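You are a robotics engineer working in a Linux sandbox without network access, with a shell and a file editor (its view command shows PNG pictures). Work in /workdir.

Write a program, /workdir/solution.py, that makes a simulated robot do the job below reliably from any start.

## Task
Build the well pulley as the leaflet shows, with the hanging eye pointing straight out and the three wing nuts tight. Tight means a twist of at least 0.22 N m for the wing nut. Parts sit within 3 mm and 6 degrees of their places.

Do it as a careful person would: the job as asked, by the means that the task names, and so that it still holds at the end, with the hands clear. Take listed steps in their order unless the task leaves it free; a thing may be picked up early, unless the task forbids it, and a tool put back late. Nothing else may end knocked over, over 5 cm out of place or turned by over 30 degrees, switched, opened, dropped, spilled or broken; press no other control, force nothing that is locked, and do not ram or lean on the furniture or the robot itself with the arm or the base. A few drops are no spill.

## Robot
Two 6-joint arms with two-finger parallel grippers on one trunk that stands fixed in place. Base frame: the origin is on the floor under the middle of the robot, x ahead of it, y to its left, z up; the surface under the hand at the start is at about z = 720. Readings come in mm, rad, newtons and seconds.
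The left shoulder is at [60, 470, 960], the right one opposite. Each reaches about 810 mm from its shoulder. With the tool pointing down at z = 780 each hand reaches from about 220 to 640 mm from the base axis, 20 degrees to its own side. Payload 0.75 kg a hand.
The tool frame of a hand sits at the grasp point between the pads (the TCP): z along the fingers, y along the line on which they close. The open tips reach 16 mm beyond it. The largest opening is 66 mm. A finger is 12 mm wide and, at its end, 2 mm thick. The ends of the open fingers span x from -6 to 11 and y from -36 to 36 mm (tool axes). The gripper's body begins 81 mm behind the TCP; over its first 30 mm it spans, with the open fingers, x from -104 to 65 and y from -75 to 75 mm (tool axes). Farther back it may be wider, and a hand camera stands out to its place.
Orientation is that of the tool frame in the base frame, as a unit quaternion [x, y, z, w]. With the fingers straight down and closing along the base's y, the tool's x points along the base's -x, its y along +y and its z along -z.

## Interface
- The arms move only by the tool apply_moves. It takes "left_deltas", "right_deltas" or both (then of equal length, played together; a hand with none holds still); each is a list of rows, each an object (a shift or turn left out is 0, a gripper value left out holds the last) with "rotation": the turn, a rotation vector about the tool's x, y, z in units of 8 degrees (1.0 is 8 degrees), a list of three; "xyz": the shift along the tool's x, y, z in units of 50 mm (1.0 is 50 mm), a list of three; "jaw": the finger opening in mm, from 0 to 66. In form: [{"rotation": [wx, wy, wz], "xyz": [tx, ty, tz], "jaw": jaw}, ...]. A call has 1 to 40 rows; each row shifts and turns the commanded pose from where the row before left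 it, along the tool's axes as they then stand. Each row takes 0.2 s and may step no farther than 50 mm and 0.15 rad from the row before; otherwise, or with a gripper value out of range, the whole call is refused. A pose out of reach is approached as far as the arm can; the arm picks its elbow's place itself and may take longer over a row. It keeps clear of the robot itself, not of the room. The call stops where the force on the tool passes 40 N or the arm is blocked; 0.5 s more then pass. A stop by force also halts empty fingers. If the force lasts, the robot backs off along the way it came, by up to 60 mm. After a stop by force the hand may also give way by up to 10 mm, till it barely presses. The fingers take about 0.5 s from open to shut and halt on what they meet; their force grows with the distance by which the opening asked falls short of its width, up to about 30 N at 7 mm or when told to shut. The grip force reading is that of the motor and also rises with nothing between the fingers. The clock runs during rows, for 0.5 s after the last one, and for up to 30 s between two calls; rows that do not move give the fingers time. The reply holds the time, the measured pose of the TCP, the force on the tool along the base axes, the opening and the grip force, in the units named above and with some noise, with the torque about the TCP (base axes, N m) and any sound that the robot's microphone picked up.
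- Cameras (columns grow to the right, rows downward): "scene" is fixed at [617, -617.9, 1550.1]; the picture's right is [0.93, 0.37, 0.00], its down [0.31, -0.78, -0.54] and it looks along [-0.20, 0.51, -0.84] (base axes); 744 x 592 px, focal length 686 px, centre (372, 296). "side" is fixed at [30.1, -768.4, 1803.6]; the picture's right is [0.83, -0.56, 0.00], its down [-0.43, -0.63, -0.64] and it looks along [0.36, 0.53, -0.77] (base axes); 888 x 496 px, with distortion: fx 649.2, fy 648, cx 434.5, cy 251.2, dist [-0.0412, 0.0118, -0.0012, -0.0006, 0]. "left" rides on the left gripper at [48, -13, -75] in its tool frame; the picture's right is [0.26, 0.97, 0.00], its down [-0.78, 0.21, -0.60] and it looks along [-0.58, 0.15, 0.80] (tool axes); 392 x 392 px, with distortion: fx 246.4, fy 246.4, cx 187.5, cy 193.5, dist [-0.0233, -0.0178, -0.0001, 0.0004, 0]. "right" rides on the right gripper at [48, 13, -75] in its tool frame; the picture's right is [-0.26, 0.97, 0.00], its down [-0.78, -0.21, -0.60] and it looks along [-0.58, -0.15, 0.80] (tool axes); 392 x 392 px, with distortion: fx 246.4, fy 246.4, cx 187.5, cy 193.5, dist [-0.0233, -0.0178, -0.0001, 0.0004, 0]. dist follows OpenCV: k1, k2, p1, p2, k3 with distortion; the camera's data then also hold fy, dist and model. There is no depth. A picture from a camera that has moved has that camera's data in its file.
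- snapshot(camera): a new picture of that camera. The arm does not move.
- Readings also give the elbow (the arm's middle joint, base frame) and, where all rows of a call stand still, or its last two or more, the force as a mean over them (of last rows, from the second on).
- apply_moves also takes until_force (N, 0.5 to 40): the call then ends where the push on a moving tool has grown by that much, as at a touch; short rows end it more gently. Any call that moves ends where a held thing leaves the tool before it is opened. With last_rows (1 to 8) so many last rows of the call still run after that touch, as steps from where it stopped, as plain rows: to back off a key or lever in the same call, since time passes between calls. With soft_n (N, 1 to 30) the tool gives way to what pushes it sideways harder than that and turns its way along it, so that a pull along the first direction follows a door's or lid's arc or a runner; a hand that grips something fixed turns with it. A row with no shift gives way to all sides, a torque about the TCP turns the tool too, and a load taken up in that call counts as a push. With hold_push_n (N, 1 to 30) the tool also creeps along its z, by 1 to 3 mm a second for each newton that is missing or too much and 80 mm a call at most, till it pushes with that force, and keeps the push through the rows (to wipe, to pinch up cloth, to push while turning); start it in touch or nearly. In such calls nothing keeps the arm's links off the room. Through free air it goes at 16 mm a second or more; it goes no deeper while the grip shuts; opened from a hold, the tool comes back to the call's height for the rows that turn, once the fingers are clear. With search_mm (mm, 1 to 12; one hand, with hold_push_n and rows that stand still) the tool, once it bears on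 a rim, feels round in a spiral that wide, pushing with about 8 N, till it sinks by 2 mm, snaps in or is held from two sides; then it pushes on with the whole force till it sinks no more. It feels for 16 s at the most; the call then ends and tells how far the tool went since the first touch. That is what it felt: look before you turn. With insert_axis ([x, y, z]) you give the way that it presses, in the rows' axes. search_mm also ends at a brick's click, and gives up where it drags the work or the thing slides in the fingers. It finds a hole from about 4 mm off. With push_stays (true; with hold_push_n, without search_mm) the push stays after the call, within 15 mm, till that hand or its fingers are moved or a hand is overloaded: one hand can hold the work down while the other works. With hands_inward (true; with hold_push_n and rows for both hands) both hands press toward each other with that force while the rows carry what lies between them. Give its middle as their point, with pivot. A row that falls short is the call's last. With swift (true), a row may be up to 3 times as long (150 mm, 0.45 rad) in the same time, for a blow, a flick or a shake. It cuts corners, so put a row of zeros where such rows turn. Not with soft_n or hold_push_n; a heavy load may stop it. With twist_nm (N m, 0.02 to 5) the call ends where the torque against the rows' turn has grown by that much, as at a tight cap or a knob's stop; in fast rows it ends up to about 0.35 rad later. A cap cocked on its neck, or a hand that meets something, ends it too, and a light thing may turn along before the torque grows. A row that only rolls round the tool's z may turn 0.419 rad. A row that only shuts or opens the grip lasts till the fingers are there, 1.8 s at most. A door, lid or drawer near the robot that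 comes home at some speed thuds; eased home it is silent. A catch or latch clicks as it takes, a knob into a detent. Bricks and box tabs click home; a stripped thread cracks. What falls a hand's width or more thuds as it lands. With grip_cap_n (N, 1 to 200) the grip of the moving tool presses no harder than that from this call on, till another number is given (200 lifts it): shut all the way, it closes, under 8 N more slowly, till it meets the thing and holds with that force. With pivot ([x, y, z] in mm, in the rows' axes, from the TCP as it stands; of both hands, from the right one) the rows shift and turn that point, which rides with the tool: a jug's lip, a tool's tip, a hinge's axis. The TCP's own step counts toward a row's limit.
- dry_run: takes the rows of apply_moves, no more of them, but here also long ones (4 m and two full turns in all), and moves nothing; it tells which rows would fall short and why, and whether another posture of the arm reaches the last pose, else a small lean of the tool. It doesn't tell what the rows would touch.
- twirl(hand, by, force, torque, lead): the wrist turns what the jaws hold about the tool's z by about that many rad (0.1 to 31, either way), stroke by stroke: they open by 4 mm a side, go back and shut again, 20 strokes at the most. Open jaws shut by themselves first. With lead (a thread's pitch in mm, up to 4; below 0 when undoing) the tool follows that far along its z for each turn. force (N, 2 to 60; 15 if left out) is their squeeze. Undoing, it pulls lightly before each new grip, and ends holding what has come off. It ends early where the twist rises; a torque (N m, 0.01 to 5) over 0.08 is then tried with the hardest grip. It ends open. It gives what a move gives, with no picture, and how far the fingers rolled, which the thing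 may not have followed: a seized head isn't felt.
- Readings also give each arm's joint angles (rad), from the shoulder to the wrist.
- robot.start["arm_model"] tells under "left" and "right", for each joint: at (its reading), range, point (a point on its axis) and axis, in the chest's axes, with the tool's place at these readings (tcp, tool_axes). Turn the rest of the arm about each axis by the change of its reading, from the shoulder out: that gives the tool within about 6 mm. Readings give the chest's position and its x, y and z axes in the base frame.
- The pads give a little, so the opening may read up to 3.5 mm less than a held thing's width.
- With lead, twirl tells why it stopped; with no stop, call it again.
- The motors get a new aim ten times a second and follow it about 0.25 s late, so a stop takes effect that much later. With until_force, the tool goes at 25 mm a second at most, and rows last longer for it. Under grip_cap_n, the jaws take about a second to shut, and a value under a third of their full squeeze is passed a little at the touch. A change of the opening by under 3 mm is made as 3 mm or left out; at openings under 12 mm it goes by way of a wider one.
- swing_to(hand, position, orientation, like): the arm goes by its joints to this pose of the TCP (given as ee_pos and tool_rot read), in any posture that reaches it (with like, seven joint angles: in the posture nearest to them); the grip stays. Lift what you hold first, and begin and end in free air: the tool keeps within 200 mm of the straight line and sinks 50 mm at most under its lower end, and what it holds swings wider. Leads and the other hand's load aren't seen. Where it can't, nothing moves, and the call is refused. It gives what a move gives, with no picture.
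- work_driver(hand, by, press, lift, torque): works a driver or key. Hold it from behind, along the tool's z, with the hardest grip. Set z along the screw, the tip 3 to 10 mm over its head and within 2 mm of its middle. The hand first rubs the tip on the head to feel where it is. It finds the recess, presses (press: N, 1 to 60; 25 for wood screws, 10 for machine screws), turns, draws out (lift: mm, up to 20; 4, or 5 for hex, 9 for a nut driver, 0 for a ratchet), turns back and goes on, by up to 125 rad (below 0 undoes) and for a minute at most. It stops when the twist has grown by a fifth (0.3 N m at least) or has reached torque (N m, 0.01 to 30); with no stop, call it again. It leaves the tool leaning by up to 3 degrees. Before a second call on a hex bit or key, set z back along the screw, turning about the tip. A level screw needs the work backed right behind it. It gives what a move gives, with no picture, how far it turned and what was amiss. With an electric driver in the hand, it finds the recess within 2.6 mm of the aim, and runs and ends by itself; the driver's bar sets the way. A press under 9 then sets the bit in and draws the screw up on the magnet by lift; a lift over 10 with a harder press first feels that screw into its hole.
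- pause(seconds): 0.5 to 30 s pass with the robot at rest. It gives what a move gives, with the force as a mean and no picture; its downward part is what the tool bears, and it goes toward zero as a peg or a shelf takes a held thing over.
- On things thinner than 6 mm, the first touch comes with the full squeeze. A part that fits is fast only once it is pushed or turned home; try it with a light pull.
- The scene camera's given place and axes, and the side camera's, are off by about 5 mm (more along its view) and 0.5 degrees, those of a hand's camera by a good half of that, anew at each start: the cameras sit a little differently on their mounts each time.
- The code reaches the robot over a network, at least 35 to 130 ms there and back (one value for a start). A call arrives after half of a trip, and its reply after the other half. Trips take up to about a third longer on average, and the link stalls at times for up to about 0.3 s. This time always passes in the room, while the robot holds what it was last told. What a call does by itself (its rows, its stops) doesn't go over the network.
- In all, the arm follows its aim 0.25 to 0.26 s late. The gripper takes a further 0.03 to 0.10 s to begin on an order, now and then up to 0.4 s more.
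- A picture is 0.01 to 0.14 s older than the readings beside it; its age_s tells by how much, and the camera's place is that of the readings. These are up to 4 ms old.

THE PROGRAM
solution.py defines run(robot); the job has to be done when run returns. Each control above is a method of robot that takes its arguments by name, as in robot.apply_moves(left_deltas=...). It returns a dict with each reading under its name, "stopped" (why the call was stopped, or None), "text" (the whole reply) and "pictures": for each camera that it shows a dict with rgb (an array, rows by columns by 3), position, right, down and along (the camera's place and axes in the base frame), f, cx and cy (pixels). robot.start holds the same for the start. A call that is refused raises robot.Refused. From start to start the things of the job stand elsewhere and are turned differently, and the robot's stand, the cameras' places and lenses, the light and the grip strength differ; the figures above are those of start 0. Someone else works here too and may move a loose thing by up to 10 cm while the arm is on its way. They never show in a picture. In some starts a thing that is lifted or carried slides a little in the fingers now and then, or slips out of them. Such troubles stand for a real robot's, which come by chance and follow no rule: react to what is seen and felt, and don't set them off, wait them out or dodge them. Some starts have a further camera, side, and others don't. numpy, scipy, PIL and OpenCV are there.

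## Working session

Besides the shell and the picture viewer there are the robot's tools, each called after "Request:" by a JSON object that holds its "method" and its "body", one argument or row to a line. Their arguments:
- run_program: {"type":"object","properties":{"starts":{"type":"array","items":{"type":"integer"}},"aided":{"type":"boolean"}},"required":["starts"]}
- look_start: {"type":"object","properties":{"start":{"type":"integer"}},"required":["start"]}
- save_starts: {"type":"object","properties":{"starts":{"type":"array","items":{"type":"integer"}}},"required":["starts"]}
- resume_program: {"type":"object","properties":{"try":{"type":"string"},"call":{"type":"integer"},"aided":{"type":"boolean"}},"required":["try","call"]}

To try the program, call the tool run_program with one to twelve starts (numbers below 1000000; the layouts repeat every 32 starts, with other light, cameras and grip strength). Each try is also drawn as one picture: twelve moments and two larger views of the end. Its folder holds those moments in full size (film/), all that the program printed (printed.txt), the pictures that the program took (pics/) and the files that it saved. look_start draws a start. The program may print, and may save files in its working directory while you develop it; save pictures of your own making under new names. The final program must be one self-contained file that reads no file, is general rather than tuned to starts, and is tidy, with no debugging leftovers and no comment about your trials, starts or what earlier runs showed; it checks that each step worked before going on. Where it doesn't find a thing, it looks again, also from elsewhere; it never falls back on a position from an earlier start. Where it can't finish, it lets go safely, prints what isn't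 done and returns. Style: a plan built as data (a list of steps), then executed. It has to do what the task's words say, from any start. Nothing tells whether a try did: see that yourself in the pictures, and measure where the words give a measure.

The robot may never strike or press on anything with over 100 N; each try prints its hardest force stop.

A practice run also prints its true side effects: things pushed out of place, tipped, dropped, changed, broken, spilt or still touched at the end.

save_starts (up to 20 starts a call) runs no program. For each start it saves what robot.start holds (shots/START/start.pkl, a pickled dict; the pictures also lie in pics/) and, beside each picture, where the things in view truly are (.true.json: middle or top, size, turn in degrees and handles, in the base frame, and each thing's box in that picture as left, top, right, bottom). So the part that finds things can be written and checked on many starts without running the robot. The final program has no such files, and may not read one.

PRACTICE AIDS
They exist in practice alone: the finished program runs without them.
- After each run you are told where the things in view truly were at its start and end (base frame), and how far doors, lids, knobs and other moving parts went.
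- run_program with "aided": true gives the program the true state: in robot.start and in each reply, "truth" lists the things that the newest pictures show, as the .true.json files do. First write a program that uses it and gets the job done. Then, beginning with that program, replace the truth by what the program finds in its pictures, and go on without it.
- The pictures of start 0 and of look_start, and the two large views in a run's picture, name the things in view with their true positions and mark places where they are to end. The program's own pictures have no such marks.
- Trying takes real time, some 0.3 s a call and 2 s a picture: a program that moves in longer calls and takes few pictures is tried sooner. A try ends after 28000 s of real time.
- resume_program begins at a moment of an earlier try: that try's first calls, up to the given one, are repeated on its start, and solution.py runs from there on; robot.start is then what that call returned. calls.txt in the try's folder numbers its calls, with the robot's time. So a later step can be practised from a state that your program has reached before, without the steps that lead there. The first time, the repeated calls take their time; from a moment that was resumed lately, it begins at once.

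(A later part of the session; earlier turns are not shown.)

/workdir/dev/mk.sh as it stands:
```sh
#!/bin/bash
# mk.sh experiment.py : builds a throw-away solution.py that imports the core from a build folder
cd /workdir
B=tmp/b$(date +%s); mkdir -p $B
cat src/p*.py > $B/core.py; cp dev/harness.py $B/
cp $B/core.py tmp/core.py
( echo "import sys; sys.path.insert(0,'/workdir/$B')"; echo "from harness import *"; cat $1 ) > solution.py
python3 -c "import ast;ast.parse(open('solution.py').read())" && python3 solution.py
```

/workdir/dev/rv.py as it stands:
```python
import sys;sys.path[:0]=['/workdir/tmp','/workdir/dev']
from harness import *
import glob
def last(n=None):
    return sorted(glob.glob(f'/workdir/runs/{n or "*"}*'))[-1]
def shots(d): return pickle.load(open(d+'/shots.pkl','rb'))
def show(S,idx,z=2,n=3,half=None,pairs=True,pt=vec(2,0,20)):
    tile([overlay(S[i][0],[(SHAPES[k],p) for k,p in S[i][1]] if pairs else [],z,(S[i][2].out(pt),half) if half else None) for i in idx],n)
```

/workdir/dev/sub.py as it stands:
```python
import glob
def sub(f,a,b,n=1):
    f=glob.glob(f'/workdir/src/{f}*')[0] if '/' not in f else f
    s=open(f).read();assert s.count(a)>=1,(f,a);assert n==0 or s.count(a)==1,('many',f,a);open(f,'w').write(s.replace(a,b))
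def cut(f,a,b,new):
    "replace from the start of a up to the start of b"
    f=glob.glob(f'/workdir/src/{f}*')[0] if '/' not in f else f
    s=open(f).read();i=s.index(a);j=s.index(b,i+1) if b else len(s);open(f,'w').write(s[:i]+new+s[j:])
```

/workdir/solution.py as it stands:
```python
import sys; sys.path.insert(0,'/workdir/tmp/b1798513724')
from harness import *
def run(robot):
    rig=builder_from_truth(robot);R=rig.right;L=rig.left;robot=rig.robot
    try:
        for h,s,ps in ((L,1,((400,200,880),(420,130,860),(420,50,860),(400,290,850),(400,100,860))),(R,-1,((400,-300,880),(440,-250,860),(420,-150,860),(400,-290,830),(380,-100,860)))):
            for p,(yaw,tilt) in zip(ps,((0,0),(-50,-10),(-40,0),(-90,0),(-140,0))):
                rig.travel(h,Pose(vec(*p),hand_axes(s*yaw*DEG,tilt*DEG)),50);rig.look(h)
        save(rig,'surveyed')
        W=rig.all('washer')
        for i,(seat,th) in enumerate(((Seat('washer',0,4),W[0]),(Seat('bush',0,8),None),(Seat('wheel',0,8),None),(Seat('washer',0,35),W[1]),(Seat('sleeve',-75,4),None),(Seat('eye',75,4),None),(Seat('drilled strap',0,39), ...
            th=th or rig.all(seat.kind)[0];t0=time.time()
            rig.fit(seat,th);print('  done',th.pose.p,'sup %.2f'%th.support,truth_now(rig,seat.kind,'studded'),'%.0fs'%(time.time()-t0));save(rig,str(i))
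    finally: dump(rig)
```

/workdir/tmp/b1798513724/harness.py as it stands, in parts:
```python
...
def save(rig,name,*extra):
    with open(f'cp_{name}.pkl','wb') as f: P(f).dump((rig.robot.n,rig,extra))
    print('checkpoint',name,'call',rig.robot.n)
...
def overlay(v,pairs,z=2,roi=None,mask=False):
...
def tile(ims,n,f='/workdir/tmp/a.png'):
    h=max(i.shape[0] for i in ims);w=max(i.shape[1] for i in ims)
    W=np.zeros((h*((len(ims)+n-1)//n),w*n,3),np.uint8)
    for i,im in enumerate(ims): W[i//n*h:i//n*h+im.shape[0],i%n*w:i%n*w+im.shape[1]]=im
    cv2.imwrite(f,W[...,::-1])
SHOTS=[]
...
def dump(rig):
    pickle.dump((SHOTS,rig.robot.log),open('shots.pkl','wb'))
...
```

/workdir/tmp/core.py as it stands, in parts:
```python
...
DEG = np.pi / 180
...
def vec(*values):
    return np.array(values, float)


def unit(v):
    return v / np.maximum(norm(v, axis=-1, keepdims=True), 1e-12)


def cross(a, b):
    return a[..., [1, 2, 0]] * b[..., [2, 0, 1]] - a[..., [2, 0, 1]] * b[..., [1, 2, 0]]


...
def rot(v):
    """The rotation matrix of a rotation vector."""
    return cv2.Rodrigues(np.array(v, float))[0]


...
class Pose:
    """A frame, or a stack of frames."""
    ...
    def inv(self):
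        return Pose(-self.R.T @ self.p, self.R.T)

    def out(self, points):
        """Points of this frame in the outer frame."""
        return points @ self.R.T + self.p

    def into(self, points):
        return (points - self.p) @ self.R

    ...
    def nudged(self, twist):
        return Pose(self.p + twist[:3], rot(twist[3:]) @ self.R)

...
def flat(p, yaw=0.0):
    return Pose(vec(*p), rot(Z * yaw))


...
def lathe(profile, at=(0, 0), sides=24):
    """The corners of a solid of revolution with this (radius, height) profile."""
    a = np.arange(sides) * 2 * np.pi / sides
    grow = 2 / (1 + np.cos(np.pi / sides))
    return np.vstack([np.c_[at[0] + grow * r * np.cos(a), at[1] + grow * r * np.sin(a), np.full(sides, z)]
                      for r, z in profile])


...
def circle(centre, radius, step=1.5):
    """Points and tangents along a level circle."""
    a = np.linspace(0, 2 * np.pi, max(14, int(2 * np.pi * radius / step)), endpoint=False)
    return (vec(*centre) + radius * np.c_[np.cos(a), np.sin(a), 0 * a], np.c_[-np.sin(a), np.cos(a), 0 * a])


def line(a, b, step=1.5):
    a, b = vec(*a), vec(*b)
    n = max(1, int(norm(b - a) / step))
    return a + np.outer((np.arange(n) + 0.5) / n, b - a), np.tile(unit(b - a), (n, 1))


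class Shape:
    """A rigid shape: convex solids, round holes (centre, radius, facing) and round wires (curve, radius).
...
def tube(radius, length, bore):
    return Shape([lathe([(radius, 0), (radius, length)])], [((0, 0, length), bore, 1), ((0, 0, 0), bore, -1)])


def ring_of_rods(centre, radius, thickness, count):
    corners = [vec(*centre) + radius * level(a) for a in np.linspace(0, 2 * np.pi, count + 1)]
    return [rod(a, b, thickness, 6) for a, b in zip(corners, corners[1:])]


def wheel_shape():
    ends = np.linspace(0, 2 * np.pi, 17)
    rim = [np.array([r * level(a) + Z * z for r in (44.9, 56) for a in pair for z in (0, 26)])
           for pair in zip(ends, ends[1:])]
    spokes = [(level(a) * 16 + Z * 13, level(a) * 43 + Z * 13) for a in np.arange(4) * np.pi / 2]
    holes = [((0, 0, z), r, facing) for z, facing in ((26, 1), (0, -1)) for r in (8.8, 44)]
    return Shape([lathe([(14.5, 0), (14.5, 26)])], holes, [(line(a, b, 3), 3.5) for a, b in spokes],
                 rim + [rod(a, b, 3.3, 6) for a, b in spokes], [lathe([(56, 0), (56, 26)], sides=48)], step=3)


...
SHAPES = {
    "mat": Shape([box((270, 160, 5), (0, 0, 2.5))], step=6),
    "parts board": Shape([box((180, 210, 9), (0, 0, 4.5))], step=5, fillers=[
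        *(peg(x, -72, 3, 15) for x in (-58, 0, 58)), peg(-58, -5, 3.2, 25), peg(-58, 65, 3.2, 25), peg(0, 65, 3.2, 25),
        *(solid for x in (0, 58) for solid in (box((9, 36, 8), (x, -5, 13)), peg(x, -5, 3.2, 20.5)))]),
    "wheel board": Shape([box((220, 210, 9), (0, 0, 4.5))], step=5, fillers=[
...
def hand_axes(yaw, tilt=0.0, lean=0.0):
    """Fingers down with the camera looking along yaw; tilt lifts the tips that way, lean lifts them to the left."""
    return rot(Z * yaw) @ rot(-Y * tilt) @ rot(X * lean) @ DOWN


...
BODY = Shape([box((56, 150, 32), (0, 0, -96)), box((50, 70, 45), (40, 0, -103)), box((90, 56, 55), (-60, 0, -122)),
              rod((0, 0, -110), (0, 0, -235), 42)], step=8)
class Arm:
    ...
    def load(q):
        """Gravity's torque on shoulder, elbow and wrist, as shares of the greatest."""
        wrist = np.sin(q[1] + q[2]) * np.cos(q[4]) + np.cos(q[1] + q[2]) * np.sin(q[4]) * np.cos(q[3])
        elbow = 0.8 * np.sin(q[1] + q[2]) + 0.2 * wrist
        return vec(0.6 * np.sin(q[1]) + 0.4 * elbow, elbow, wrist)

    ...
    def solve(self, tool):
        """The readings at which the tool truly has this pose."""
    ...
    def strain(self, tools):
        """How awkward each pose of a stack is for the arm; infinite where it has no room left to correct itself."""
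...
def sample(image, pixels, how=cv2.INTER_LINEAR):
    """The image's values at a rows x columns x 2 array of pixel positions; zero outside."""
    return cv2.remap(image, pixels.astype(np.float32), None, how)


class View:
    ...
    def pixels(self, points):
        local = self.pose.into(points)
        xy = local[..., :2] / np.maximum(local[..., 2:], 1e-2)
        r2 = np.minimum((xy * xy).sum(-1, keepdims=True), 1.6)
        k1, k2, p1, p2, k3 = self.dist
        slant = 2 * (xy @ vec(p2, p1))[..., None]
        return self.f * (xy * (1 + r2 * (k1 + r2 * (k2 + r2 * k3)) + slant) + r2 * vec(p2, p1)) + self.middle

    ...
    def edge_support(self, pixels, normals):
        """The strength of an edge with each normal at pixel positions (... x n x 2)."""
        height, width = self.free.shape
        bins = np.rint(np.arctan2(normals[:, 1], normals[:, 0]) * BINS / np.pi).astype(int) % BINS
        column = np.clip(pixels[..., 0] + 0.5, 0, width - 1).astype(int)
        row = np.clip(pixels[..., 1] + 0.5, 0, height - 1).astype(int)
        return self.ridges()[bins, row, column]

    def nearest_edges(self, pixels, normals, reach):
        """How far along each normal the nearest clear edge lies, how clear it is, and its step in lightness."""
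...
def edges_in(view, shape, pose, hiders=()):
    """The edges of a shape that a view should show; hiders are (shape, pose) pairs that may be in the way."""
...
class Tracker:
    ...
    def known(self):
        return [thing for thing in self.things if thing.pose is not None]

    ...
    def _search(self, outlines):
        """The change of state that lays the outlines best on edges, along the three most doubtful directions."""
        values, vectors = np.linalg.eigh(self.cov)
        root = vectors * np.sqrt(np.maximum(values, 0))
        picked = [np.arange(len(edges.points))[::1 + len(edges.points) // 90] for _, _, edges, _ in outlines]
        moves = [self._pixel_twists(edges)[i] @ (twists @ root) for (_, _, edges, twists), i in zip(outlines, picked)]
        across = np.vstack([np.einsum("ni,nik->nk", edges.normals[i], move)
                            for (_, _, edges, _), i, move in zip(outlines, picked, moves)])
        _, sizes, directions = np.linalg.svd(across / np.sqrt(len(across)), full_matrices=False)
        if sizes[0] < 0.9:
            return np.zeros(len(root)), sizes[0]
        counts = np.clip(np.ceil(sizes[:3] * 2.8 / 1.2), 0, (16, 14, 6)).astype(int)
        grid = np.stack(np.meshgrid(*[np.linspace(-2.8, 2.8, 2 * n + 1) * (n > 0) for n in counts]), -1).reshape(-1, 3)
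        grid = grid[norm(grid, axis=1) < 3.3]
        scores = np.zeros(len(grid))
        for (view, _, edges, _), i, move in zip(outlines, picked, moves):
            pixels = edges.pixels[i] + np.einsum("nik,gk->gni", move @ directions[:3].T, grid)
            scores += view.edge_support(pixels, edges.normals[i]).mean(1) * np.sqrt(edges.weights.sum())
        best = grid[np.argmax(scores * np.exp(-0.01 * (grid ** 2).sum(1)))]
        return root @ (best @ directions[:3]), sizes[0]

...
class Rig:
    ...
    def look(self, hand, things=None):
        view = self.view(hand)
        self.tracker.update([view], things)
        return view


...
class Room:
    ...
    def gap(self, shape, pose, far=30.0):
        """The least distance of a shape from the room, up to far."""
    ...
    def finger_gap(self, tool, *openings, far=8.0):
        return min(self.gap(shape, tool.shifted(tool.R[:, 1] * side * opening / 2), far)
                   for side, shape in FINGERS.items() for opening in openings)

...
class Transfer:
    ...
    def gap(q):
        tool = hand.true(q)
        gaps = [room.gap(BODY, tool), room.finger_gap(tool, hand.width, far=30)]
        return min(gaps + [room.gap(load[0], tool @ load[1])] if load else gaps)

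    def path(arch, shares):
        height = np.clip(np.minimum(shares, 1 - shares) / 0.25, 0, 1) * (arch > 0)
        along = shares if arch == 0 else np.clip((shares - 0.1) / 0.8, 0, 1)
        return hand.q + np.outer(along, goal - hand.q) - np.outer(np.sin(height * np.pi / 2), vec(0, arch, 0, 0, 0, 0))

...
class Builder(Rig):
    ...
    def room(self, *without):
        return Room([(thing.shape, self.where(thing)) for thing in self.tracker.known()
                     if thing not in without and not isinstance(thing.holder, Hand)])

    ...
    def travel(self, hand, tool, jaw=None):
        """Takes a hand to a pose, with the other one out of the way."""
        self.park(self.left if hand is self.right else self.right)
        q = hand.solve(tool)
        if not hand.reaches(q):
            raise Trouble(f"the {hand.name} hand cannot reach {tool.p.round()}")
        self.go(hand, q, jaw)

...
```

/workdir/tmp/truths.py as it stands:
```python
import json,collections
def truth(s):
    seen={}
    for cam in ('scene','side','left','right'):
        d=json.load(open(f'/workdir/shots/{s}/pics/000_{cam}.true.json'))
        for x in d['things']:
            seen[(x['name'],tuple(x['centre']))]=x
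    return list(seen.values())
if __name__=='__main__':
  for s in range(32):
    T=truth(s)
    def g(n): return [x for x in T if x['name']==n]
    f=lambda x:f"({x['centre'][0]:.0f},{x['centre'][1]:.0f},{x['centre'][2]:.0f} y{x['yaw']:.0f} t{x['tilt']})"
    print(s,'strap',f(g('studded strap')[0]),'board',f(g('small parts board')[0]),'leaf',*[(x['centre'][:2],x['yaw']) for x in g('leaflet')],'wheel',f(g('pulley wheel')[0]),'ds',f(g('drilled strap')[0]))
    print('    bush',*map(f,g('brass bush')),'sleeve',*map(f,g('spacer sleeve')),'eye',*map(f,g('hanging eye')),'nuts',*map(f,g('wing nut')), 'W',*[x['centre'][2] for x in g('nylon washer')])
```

View /workdir/tmp/a.png

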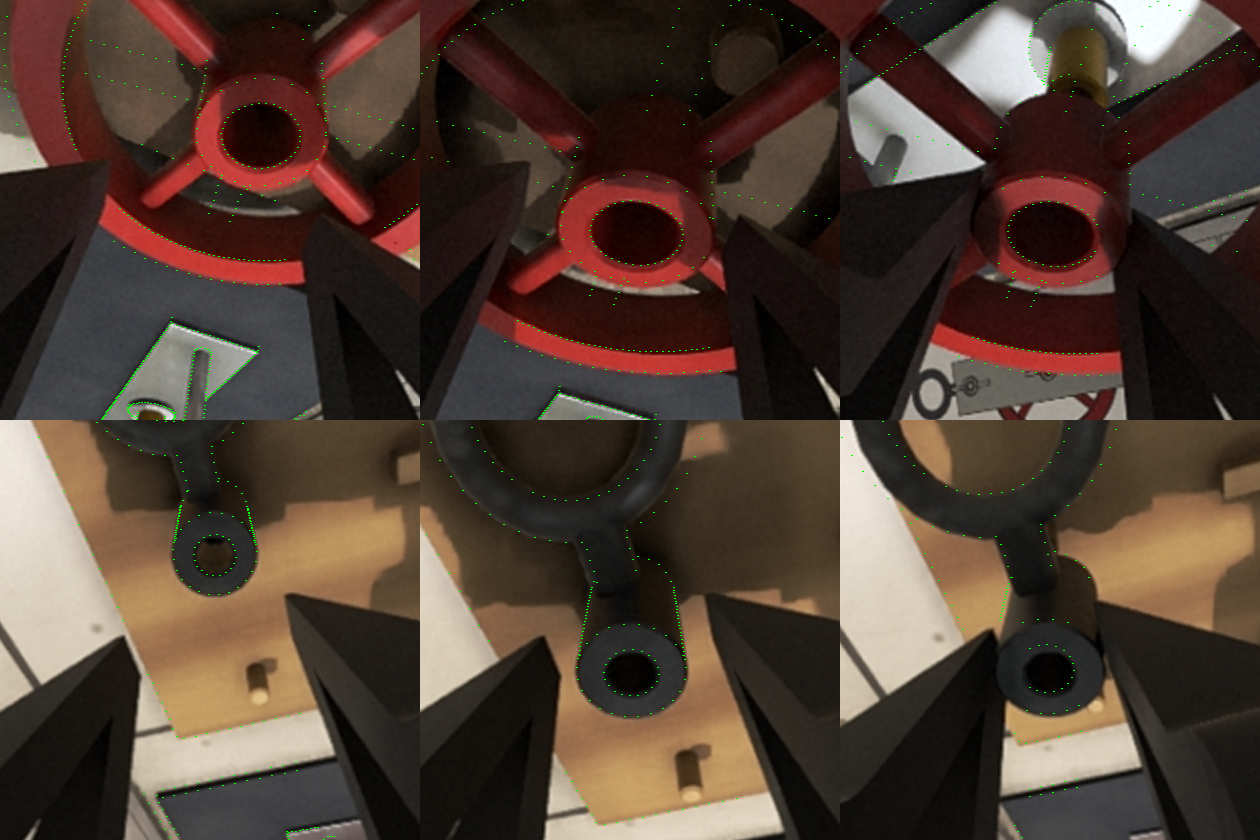

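```bash
cd /workdir; python3 - <<'E'
import sys;sys.path.insert(0,'dev')
from sub import *
sub('p1',"for a in np.arange(4) * np.pi / 2]","for a in (np.arange(4) + 0.5) * np.pi / 2]")
E
cat > exp/e6.py <<'E'
def run(robot):
    rig,=load('/workdir/runs/012_start21/cp_surveyed.pkl',robot);R=rig.right;L=rig.left
    try:
        for h,p,lift in ((R,(343,-232,739),0),(R,(370,-356,735),0),(R,(462,-401,726),0),(R,(480,-319,745),25),(R,(418,-208,747),10),(R,(410,-320,737),15),(L,(426,184,742),50),(L,(465,-25,760),25)):
            for yaw,tilt in ((-150,25),(-100,-25),(-90,35),(-30,20),(0,-30),(30,30),(90,35),(100,-10),(160,25)):
                Rm=hand_axes(yaw*DEG,tilt*DEG);p=vec(*p)
                cam=Rm@h.mount.R[:,2]
                for d in (115,125,140,160):
                    tool=Pose(p-cam*(d+lift)-Rm@h.mount.p+Rm@X*-10,Rm)
                    if np.isfinite(h.strain(tool)) and rig.room().gap(BODY,tool)>12 and rig.room().finger_gap(tool,66,far=20)>12: break
                else: continue
                rig.travel(h,tool,66);rig.look(h,[t for t in rig.tracker.known() if t.kind not in('eye','nut','leaflet')])
            print(p,len(SHOTS))
    finally: dump(rig);save(rig,'end')
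E
dev/mk.sh exp/e6.py
```

```text
(no output)
```

Request:
{"method": "resume_program", "body": {
  "try": "012_start21",
  "call": 22,
  "aided": true
}}

```text
start 21: the program ran to its end; ended at 405 s after 102 calls; force stops 0; side effects: none; picture: runs/013_start21/film.png
truly, at the start (base frame, mm): studded strap middle [465.0, -25.0, 753.0], turned -90.0 degrees; nylon washer middle [410.0, -290.0, 739.0], turned -90.0 degrees; nylon washer middle [410.0, -348.0, 739.0], turned -90.0 degrees; brass bush middle [504.0, -192.0, 733.0], turned 145.0 degrees; pulley wheel middle [426.0, 184.0, 742.0], turned 115.0 degrees; spacer sleeve middle [418.0, -208.0, 747.0], turned 124.0 degrees; hanging eye middle [480.0, -319.0, 745.0], turned -90.0 degrees; drilled strap middle [430.0, 329.0, 739.0], turned 0.0 degrees; wing nut middle [343.0, -232.0, 739.0], turned -90.0 degrees; wing nut middle [370.0, -356.0, 735.0], turned 85.0 degrees; wing nut middle [462.0, -401.0, 726.0], turned 44.0 degrees; rubber work mat middle [465.0, -25.0, 722.0], turned -90.0 degrees; wheel board middle [430.0, 259.0, 729.0], turned -90.0 degrees; small parts board middle [415.0, -290.0, 732.0], turned -90.0 degrees; leaflet middle [650.0, -10.0, 853.0], turned -90.0 degrees; blue t-shirt middle [463.0, -656.0, 765.0], its own corners (two of the hem, then the upper outer ends) [[563.0, -700.0, 722.0], [530.0, -681.0, 721.0], [560.0, -616.0, 750.0], [560.0, -631.0, 724.0]], the middle of its top edge [405.0, -634.0, 798.0], 12% lying open
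truly, at the end (base frame, mm): studded strap middle [465.0, -25.0, 753.0], turned -90.0 degrees; nylon washer middle [410.0, -290.0, 739.0], turned -90.0 degrees; nylon washer middle [410.0, -348.0, 739.0], turned -90.0 degrees; brass bush middle [504.0, -192.0, 733.0], turned 145.0 degrees; pulley wheel middle [426.0, 184.0, 742.0], turned 115.0 degrees; spacer sleeve middle [418.0, -208.0, 747.0], turned 124.0 degrees; hanging eye middle [480.0, -319.0, 745.0], turned -90.0 degrees; drilled strap middle [430.0, 329.0, 739.0], turned 0.0 degrees; wing nut middle [343.0, -232.0, 739.0], turned -90.0 degrees; wing nut middle [370.0, -356.0, 735.0], turned 85.0 degrees; wing nut middle [462.0, -401.0, 726.0], turned 44.0 degrees; rubber work mat middle [465.0, -25.0, 722.0], turned -90.0 degrees; leaflet middle [650.0, -10.0, 853.0], turned -90.0 degrees; small parts board middle [415.0, -290.0, 732.0], turned -90.0 degrees; wheel board middle [430.0, 259.0, 729.0], turned -90.0 degrees; blue t-shirt middle [463.0, -656.0, 765.0], its own corners (two of the hem, then the upper outer ends) [[563.0, -700.0, 722.0], [530.0, -681.0, 721.0], [560.0, -616.0, 750.0], [560.0, -631.0, 724.0]], the middle of its top edge [405.0, -634.0, 798.0], 12% lying open
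[ 343. -232.  739.] 6
[ 370. -356.  735.] 11
[ 462. -401.  726.] 16
[ 480. -319.  745.] 23
[ 418. -208.  747.] 30
[ 410. -320.  737.] 36
[426. 184. 742.] 42
[465. -25. 760.] 44
checkpoint end call 124
```

```bash
cd /workdir; cat > tmp/x.py <<'E'
import sys;sys.path.insert(0,'dev')
from rv import *
S,log=shots(last('013'))
P=[(343,-232,739)]*6+[(370,-356,735)]*5+[(462,-401,726)]*5
tile([overlay(S[i][0],[],3,(P[i],160)) for i in range(16)],4)
E
python3 tmp/x.py; python3 -c "
import sys;sys.path.insert(0,'tmp')
from truths import *
for t in truth(21):
    if any(k in t['name'] for k in ('nut','eye','wheel','bush','sleeve','washer','strap','board','leaf')): print({k:v for k,v in t.items() if k not in('box',)})
"
```

```text
{'name': 'studded strap', 'centre': [465.0, -25.0, 753.0], 'size': [180.0, 44.0, 55.0], 'yaw': -90.0, 'tilt': 0, 'foot_top_z': [725.0, 780.0]}
{'name': 'nylon washer', 'centre': [410.0, -290.0, 739.0], 'size': [28.0, 28.0, 4.0], 'yaw': -90.0, 'tilt': 0, 'foot_top_z': [737.0, 741.0]}
{'name': 'nylon washer', 'centre': [410.0, -348.0, 739.0], 'size': [28.0, 28.0, 4.0], 'yaw': -90.0, 'tilt': 0, 'foot_top_z': [737.0, 741.0]}
{'name': 'brass bush', 'centre': [504.0, -192.0, 733.0], 'size': [16.0, 16.0, 27.0], 'yaw': 145.0, 'tilt': 0, 'foot_top_z': [720.0, 747.0]}
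{'name': 'pulley wheel', 'centre': [426.0, 184.0, 742.0], 'size': [112.0, 112.0, 26.0], 'yaw': 115.0, 'tilt': 1, 'foot_top_z': [727.0, 757.0]}
{'name': 'spacer sleeve', 'centre': [418.0, -208.0, 747.0], 'size': [16.0, 16.0, 35.0], 'yaw': 124.0, 'tilt': 0, 'foot_top_z': [729.0, 764.0]}
{'name': 'hanging eye', 'centre': [480.0, -319.0, 745.0], 'size': [78.0, 48.0, 35.0], 'yaw': -90.0, 'tilt': 5, 'foot_top_z': [724.0, 766.0]}
{'name': 'drilled strap', 'centre': [430.0, 329.0, 739.0], 'size': [180.0, 44.0, 4.0], 'yaw': 0.0, 'tilt': 0, 'foot_top_z': [737.0, 741.0]}
{'name': 'wing nut', 'centre': [343.0, -232.0, 739.0], 'size': [40.0, 16.0, 20.0], 'yaw': -90.0, 'tilt': 0, 'foot_top_z': [729.0, 749.0]}
{'name': 'wing nut', 'centre': [370.0, -356.0, 735.0], 'size': [40.0, 16.0, 20.0], 'yaw': 85.0, 'tilt': 117, 'foot_top_z': [723.0, 747.0]}
{'name': 'wing nut', 'centre': [462.0, -401.0, 726.0], 'size': [40.0, 16.0, 20.0], 'yaw': 44.0, 'tilt': 117, 'foot_top_z': [714.0, 738.0]}
{'name': 'wheel board', 'centre': [430.0, 259.0, 729.0], 'size': [220.0, 210.0, 19.0], 'yaw': -90.0, 'tilt': 0, 'foot_top_z': [720.0, 739.0]}
{'name': 'small parts board', 'centre': [415.0, -290.0, 732.0], 'size': [180.0, 210.0, 25.0], 'yaw': -90.0, 'tilt': 0, 'foot_top_z': [720.0, 745.0]}
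{'name': 'leaflet', 'centre': [650.0, -10.0, 853.0], 'size': [420.0, 193.0, 265.0], 'yaw': -90.0, 'tilt': 0, 'foot_top_z': [720.0, 985.0]}
```

View /workdir/tmp/a.png

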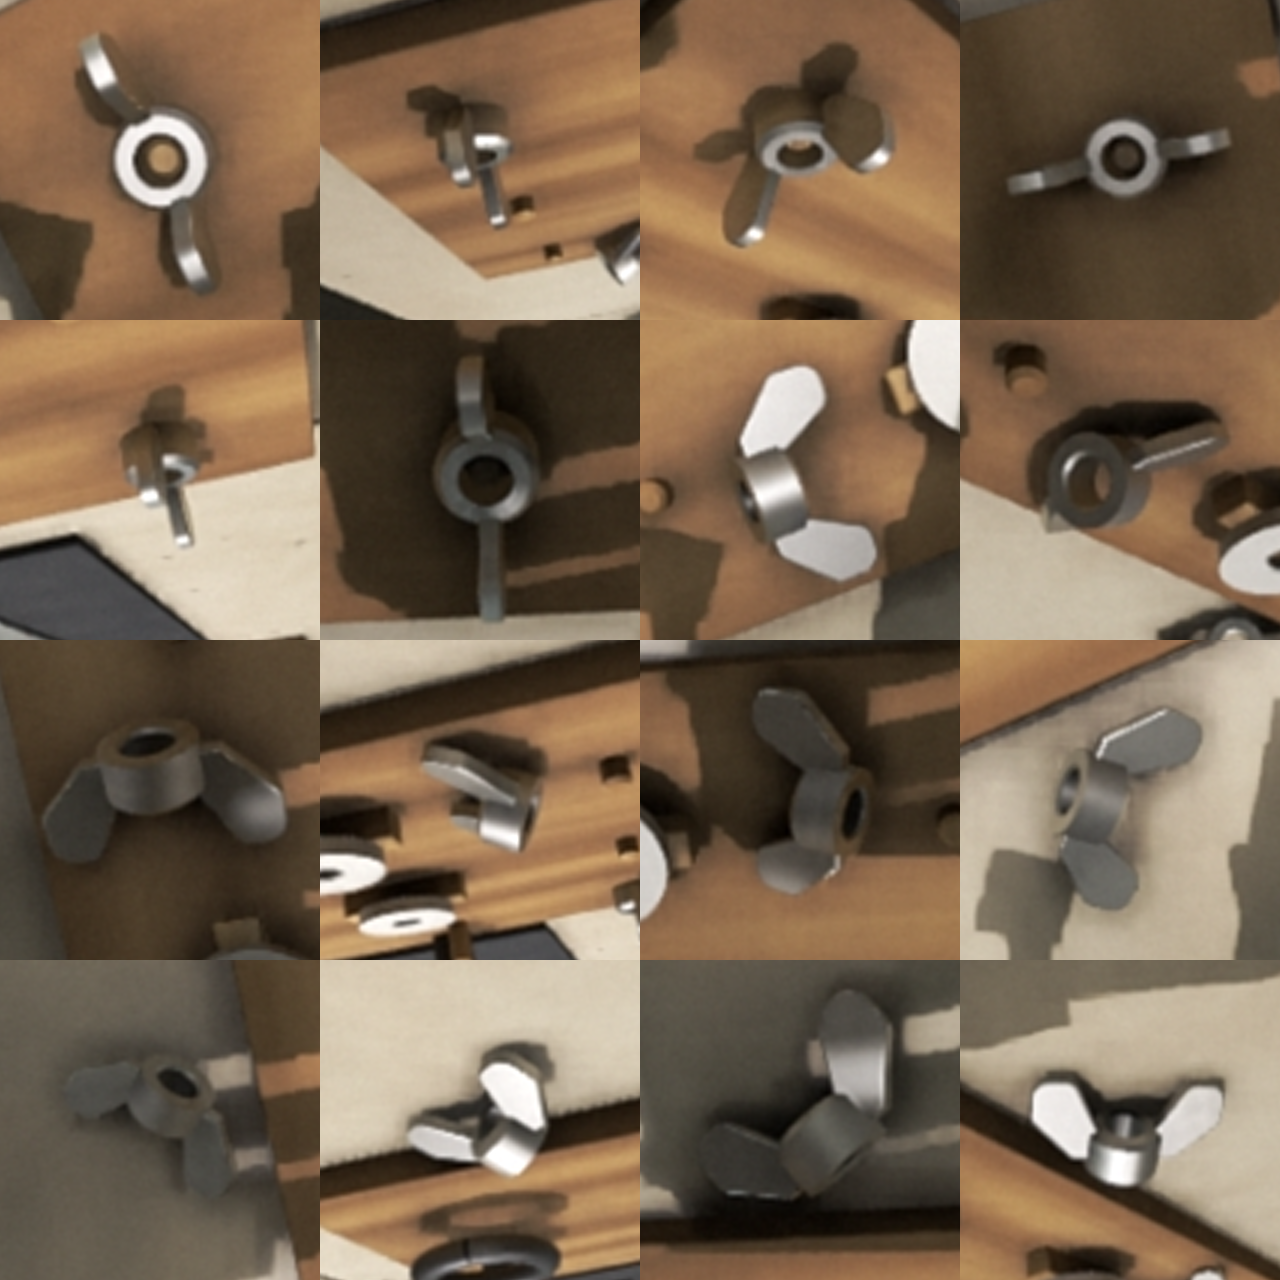

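```bash
cd /workdir; cat > dev/shapefit.py <<'E'
from rv import *
import core
def revive(v):
    smooth=cv2.GaussianBlur(v.rgb.astype(np.float32),(0,0),0.8);logs=np.log(smooth+14)
    v.colour=np.dstack([np.sqrt(smooth.mean(2)+12)/8,1.2*(logs[...,0]-logs[...,2]),1.2*(logs[...,0]-logs[...,1])]);v._ridges=None
    return v
def fit(make,x0,sx,groups,rounds=(5,4,3,2,2,1.5,1.5),cam=(.5,.12*DEG),glow=None,verbose=True):
    """groups: list of [pose, spread6, views, hiders]; returns params, poses, per-view nudges"""
    x=np.array(x0,float);nx=len(x);sx=np.array(sx,float)
    nv=sum(len(g[2]) for g in groups);N=nx+1+6*len(groups)+6*nv
    prior=np.r_[sx,.4,np.concatenate([g[1] for g in groups]),np.tile(np.repeat(cam,3),nv)]
    z=np.zeros(N)
    def poses():
        k=0;out=[]
        for gi,g in enumerate(groups):
            a=z[nx+1+6*gi:][:6]
            for v in g[2]:
                b=z[nx+1+6*len(groups)+6*k:][:6]
                out.append((gi,k,v,g[0].nudged(a).nudged(b),g[3]));k+=1
        return out
    for reach in rounds:
        sh=make(x+z[:nx]);per=[make(x+z[:nx]+0.15*np.eye(nx)[i]) if sx[i]>1e-3 else None for i in range(nx)]
        H=np.diag(1/prior**2);b=-z/prior**2;tot=good=0
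        for gi,k,v,p,hid in poses():
            e=edges_in(v,sh,p,hid)
            if len(e.points)<5: continue
            off,cl,li=v.nearest_edges(e.pixels,e.normals,reach);gl=-np.clip(li/.12,-1,1);off=off-gl*z[nx]
            J=np.zeros((len(off),N));J[:,nx]=gl
            g=np.einsum('ni,nik->nk',e.normals,e.gradients);T=np.c_[g,cross(e.points-p.p,g)]
            J[:,nx+1+6*gi:][:,:6]=T;J[:,nx+1+6*len(groups)+6*k:][:,:6]=T
            for i,s2 in enumerate(per):
                if s2 is None: continue
                e2=edges_in(v,s2,p)
                f=lambda e:np.c_[e.points,3*e.normals[:,0]**2,6*e.normals[:,0]*e.normals[:,1]]
                d,j=cKDTree(f(e2)).query(f(e))
                n2=e2.normals[j]*np.sign((e2.normals[j]*e.normals).sum(1))[:,None]
                J[:,i]=np.clip(((e2.pixels[j]-e.pixels)*unit(n2+e.normals)).sum(1)/.15,-5,5)*(d<2)
            w=e.weights/25/.16*cl/(1+(off/(.45*reach))**2)**2
            pr=cKDTree(e.pixels).query_pairs(3,output_type='ndarray');ap=np.abs(((e.pixels[pr[:,0]]-e.pixels[pr[:,1]])*e.normals[pr[:,0]]).sum(1));w[np.unique(pr[ap>1.2])]*=.25
            H+=(J.T*w)@J;b+=(J.T*w)@off;tot+=e.weights.sum();good+=(e.weights*cl*(abs(off)<.7)).sum()
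        z+=np.linalg.solve(H,b)*1.2
        if verbose: print(reach,'%.3f'%(good/tot),np.round(x+z[:nx],2).tolist(),'glow %.2f'%z[nx])
    if verbose: print('sd',np.sqrt(np.diag(np.linalg.inv(H)))[:nx].round(2).tolist())
    return x+z[:nx],[g[0].nudged(z[nx+1+6*gi:][:6]) for gi,g in enumerate(groups)],poses()
def rectify(v,pose,u,w,size,res=14):
    a=np.arange(size[0],size[1],1/res);b=np.arange(size[3],size[2],-1/res)
    P=pose.out(a[None,:,None]*u+b[:,None,None]*w)
    im=sample(v.rgb,v.pixels(P),cv2.INTER_CUBIC)
    im=np.clip((im-im.min())*(255/(np.percentile(im,99)-im.min())),0,255).astype(np.uint8)
    for x in range(-100,100,5):
        for y in range(-100,100,5):
            c,r=int((x-size[0])*res),int((size[3]-y)*res)
            if 0<=c<im.shape[1] and 0<=r<im.shape[0]: cv2.circle(im,(c,r),2 if x%10==0 and y%10==0 else 1,(255,0,0) if x==0 or y==0 else (0,255,0),-1)
    return im
E
cat > tmp/x.py <<'E'
import sys;sys.path.insert(0,'dev')
from shapefit import *
S,log=shots(last('013'));V=[revive(s[0]) for s in S]
sh=SHAPES['nut'];G=[[flat((343,-232,729),-90*DEG),vec(1,1,1,.01,.01,.03),V[:6],[]]]
for c,vs in (((370,-356,735),V[6:11]),((462,-401,726),V[11:16])):
    best=[]
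    for yaw in range(0,360,5):
        R=rot(Z*yaw*DEG)@rot(X*117*DEG);p=Pose(vec(*c)-R@Z*10,R)
        sc=0
        for v in vs:
            e=edges_in(v,sh,p);sc+=(v.edge_support(e.pixels,e.normals)*e.weights).sum()
        best.append((sc,yaw,p))
    b=max(best,key=lambda b:b[0]);print(b[:2]);G.append([b[2],vec(1.5,1.5,1.5,.05,.05,.05),vs,[]])
x,P,per=fit(lambda x:sh,[0],[1e-4],G)
for p in P: print(p.out(Z*10),p.tilt/DEG,p.yaw/DEG)
pickle.dump(P,open('tmp/nutposes.pkl','wb'))
ims=[]
for i in (6,8,10,11,14,15):
    _,_,v,p,_=per[i];s=np.sign(p.into(v.pose.p)[1])
    ims.append(rectify(v,p@flat((0,1.6*s,0)),X,Z,(-22,22,-3,23)))
tile(ims,2)
E
cat src/p*.py > tmp/core.py; python3 tmp/x.py
```

```text
(np.float64(951.8564023115975), 85)
(np.float64(712.0411531520853), 40)
5 0.306 [0.0] glow 0.19
4 0.484 [0.0] glow 0.22
3 0.522 [0.0] glow 0.22
2 0.541 [0.0] glow 0.22
2 0.535 [0.0] glow 0.22
1.5 0.544 [0.0] glow 0.21
1.5 0.537 [0.0] glow 0.21
sd [0.0]
[ 342.5 -231.8  738.8] 0.18346880665961 -90.15861275236529
[ 369.3 -356.2  735.2] 116.80817592334998 84.46228900612287
[ 460.9 -401.4  726.3] 117.31205485635006 43.032495220732024
```

View /workdir/tmp/a.png

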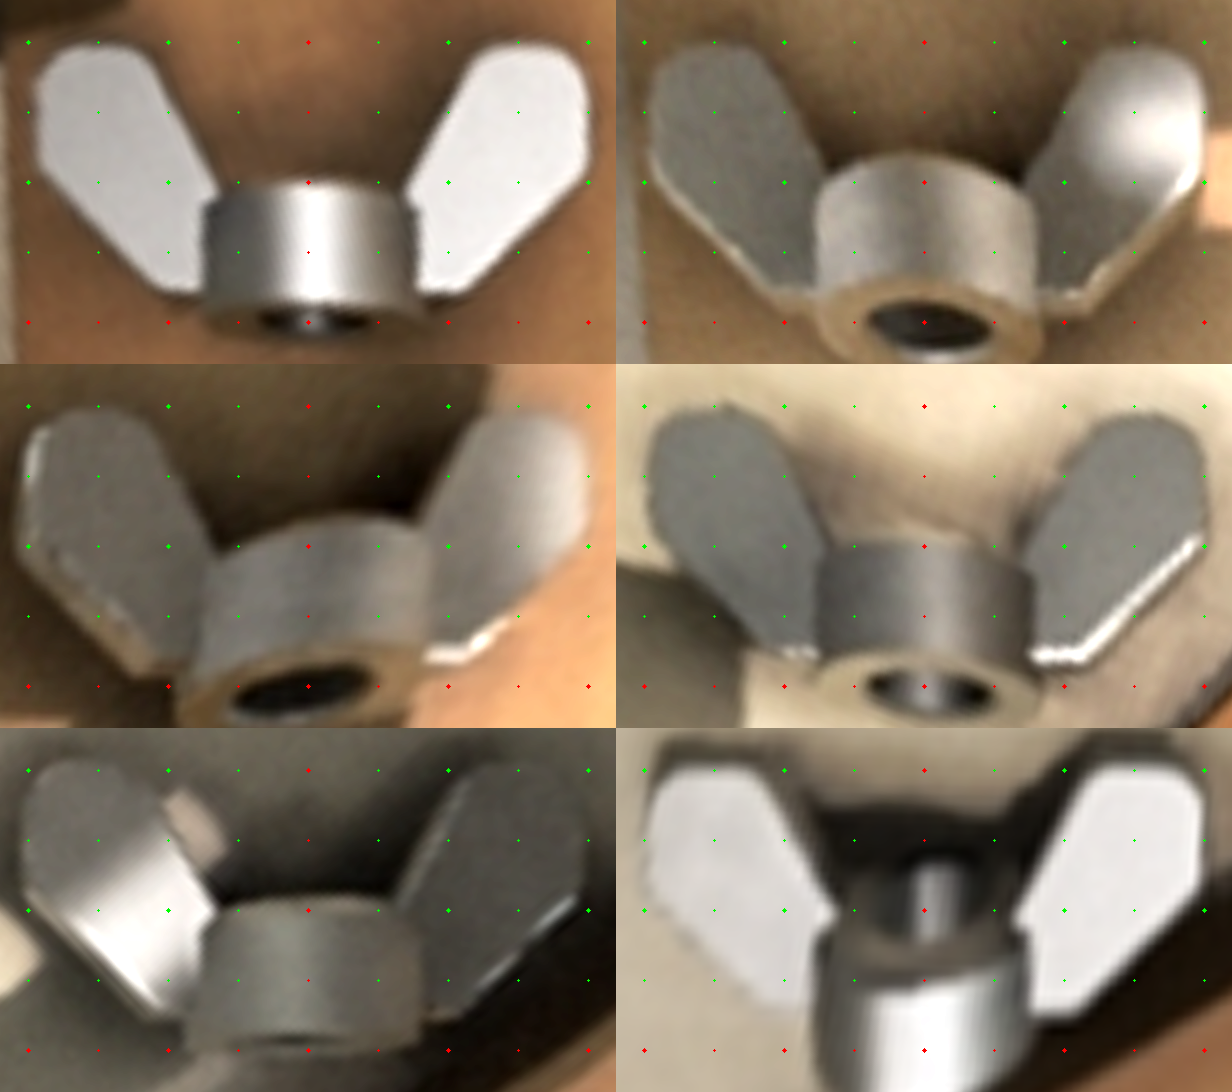

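```bash
cd /workdir; cat > tmp/x.py <<'E'
import sys;sys.path.insert(0,'dev')
from shapefit import *
S,log=shots(last('013'));V=[revive(s[0]) for s in S]
P=pickle.load(open('tmp/nutposes.pkl','rb'))
def nut(x):
    r0,r1,h,b,t,z0,x1,x2,z2,x3,z3,x4,zt,x5,x6=x
    W=[(6,z0),(x1,z0),(x2,z2),(x3,z3),(x4,zt),(x5,zt),(x6,9)]
    return Shape([lathe([(r0,0),(r1,h)])]+[np.array([(s*x,y,z) for x,z in W for y in (-t,t)]) for s in (-1,1)],[((0,0,h),b,1),((0,0,0),b,-1)],step=1)
G=[[p,vec(1,1,1,.02,.02,.03),vs,[]] for p,vs in zip(P,(V[:6],V[6:11],V[11:16]))]
x,P,per=fit(nut,[8,7.2,9.5,4.2,1.6,2,11,19.7,11,19.9,17,17.5,19.9,12.5,6.5],[.3,.5,1,.5,.5,.5,1,.3,1,.2,1,1,.15,1,1],G,rounds=(3,2,2,1.5,1.5,1.5,1.5))
for p in P: print(p.out(Z*10),p.tilt/DEG,p.yaw/DEG)
sh=nut(x)
tile([overlay(v,[(sh,p)],3,(p.out(Z*10),140)) for _,_,v,p,_ in per],4)
E
time python3 tmp/x.py
```

```text
3 0.576 [8.02, 7.12, 9.04, 4.1, 1.58, 2.08, 11.0, 19.67, 10.82, 19.88, 16.98, 17.55, 19.81, 12.43, 6.32] glow 0.21
2 0.654 [8.03, 7.06, 8.99, 4.08, 1.58, 2.07, 10.97, 19.69, 10.85, 19.87, 17.05, 17.55, 19.82, 12.37, 6.33] glow 0.24
2 0.657 [8.04, 7.04, 8.96, 4.09, 1.57, 2.09, 10.97, 19.71, 10.85, 19.86, 17.1, 17.56, 19.81, 12.32, 6.34] glow 0.25
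1.5 0.656 [8.04, 7.02, 8.98, 4.09, 1.58, 2.1, 10.96, 19.71, 10.86, 19.87, 17.14, 17.56, 19.83, 12.3, 6.35] glow 0.25
1.5 0.652 [8.04, 7.01, 8.99, 4.08, 1.59, 2.1, 10.95, 19.7, 10.86, 19.87, 17.18, 17.55, 19.83, 12.28, 6.34] glow 0.25
1.5 0.652 [8.04, 7.02, 8.99, 4.08, 1.59, 2.07, 10.92, 19.7, 10.85, 19.86, 17.2, 17.54, 19.83, 12.28, 6.34] glow 0.25
1.5 0.651 [8.04, 7.01, 9.0, 4.08, 1.59, 2.05, 10.89, 19.7, 10.85, 19.86, 17.2, 17.55, 19.83, 12.28, 6.34] glow 0.25
sd [0.09, 0.09, 0.14, 0.08, 0.05, 0.21, 0.29, 0.15, 0.27, 0.13, 0.38, 0.36, 0.11, 0.18, 0.2]
[ 342.5 -231.8  738.9] 0.04215285474224335 -90.18655932034548
[ 369.3 -356.1  735.1] 116.92480498883411 84.57793363059292
[ 460.9 -401.5  726.2] 117.46629954906031 43.6987424995549
real	0m3.073s
user	0m2.933s
sys	0m0.136s
```

View /workdir/tmp/a.png

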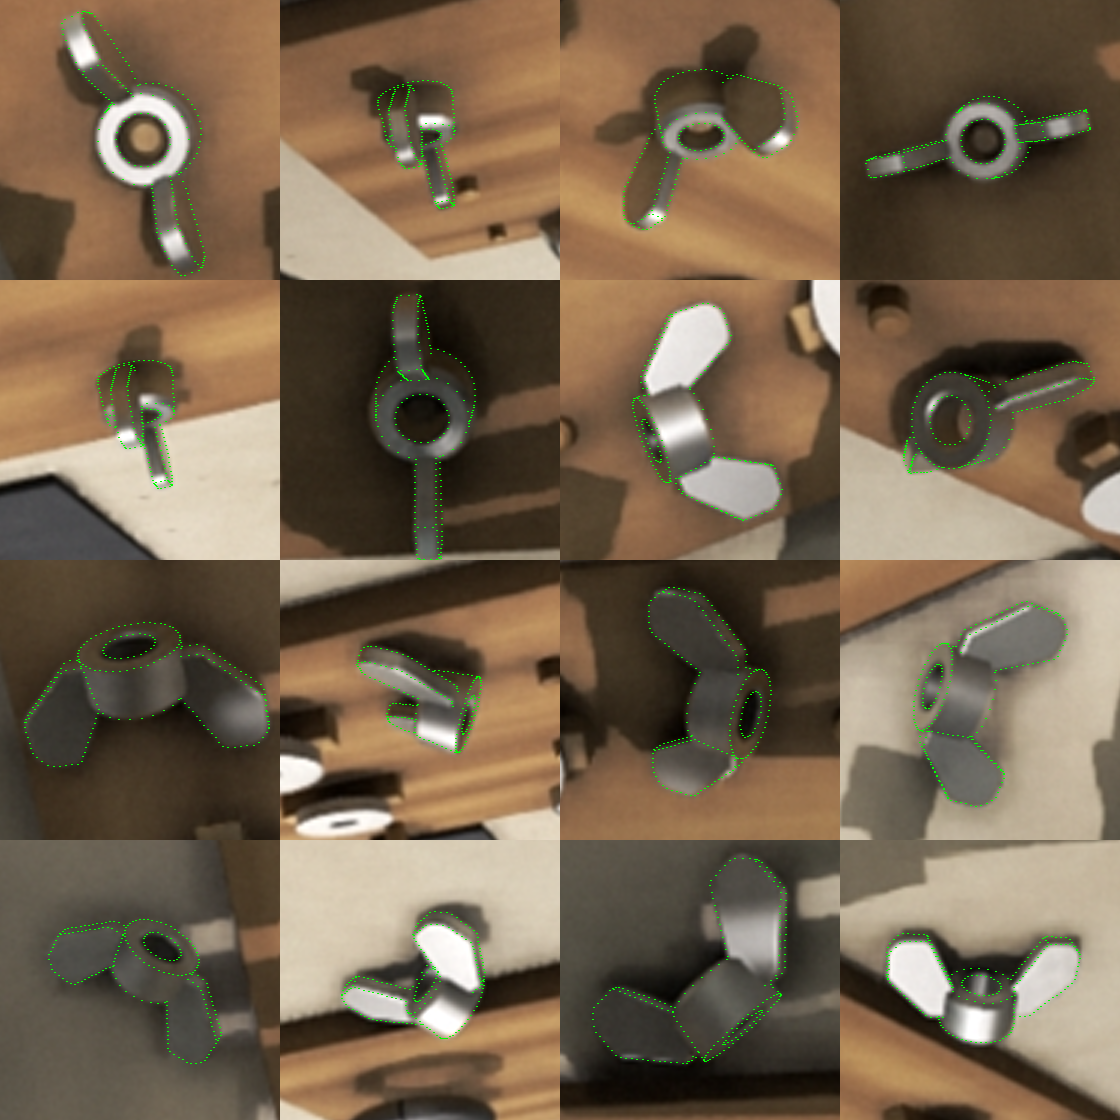

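```bash
cd /workdir; cat > tmp/x.py <<'E'
import sys;sys.path.insert(0,'dev')
from shapefit import *
S,log=shots(last('013'));V=[revive(s[0]) for s in S]
S2,_=shots(last('012'));V2=[revive(s[0]) for s in S2]
def pose(S,i,k,n=0): return [p for kk,p in S[i][1] if kk==k][n]
def eye(x):
    r,b,c,R,w,ws=x
    return Shape([lathe([(r,0),(r,35)])],[((0,0,35),b,1),((0,0,0),b,-1)],[(circle((c,0,17.5),R,1.5),w),(line((11,0,17.5),(c-R-w,0,17.5),1.5),ws)],ring_of_rods((c,0,17.5),R,w-.5,12)+[rod((9,0,17.5),(c-R,0,17.5),ws-.3)])
G=[[pose(S,20,'eye'),vec(1,1,1,.03,.03,.03),V[16:23],[]]]
x,P,per=fit(eye,[10,5,44,20,4,4],[.5,.5,3,3,1,1],G,rounds=(8,8,6,5,4,3,2,2,1.5,1.5))
print(P[0].p,P[0].tilt/DEG,P[0].axis*100)
sh=eye(x);ims=[overlay(v,[(sh,p)],2,(p.out(sh.centre),200)) for _,_,v,p,_ in per]
tile(ims[:6],3)
for k,x0,vs,S_,i,n in (('sleeve',[8,35,4.8],V[23:30],S,26,0),('washer',[14,4,4.8],V[30:36],S,33,0),('washer',[14,4,4.8],V[30:36],S,33,1),('bush',[8,27,4.8],V[23:30]+V2[18:21],S,26,0)):
    print(k);fit(lambda x:tube(*x),x0,[.3,.3,.5],[[pose(S_,i,k,n),vec(1,1,.5,.01,.01,.001),vs,[]]],rounds=(3,2,1.5))
E
time python3 tmp/x.py
```

```text
8 0.293 [10.26, 4.47, 43.76, 18.47, 3.53, 4.48] glow -0.06
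8 0.530 [10.27, 4.65, 43.28, 17.99, 3.52, 4.57] glow 0.20
6 0.668 [10.29, 4.73, 43.23, 17.94, 3.67, 4.61] glow 0.33
5 0.727 [10.3, 4.75, 43.22, 17.92, 3.71, 4.69] glow 0.38
4 0.738 [10.31, 4.77, 43.21, 17.92, 3.73, 4.75] glow 0.40
3 0.739 [10.31, 4.79, 43.2, 17.91, 3.74, 4.77] glow 0.41
2 0.746 [10.32, 4.8, 43.19, 17.9, 3.75, 4.79] glow 0.41
2 0.747 [10.32, 4.81, 43.19, 17.9, 3.76, 4.8] glow 0.42
1.5 0.748 [10.32, 4.82, 43.19, 17.89, 3.76, 4.79] glow 0.42
1.5 0.744 [10.32, 4.82, 43.19, 17.89, 3.76, 4.78] glow 0.41
sd [0.05, 0.09, 0.13, 0.05, 0.04, 0.14]
[ 479.6 -289.7  729.7] 4.720127044448833 [-0.  -8.2 99.7]
sleeve
3 0.638 [7.97, 35.06, 4.79] glow 0.51
2 0.853 [7.96, 35.12, 4.79] glow 0.46
1.5 0.854 [7.95, 35.13, 4.8] glow 0.44
sd [0.05, 0.16, 0.09]
washer
3 0.535 [14.11, 4.12, 4.61] glow 0.46
2 0.899 [14.08, 4.13, 4.63] glow 0.46
1.5 0.897 [14.1, 4.12, 4.64] glow 0.44
sd [0.11, 0.14, 0.12]
washer
3 0.500 [14.07, 4.06, 4.57] glow 0.49
2 0.812 [14.08, 4.1, 4.55] glow 0.45
1.5 0.829 [14.11, 4.12, 4.57] glow 0.43
sd [0.11, 0.15, 0.14]
bush
3 0.337 [7.83, 26.77, 4.65] glow 0.26
2 0.589 [7.8, 26.74, 4.59] glow 0.31
1.5 0.619 [7.79, 26.81, 4.54] glow 0.32
sd [0.05, 0.21, 0.1]
real	0m3.307s
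user	0m3.033s
sys	0m0.264s
```

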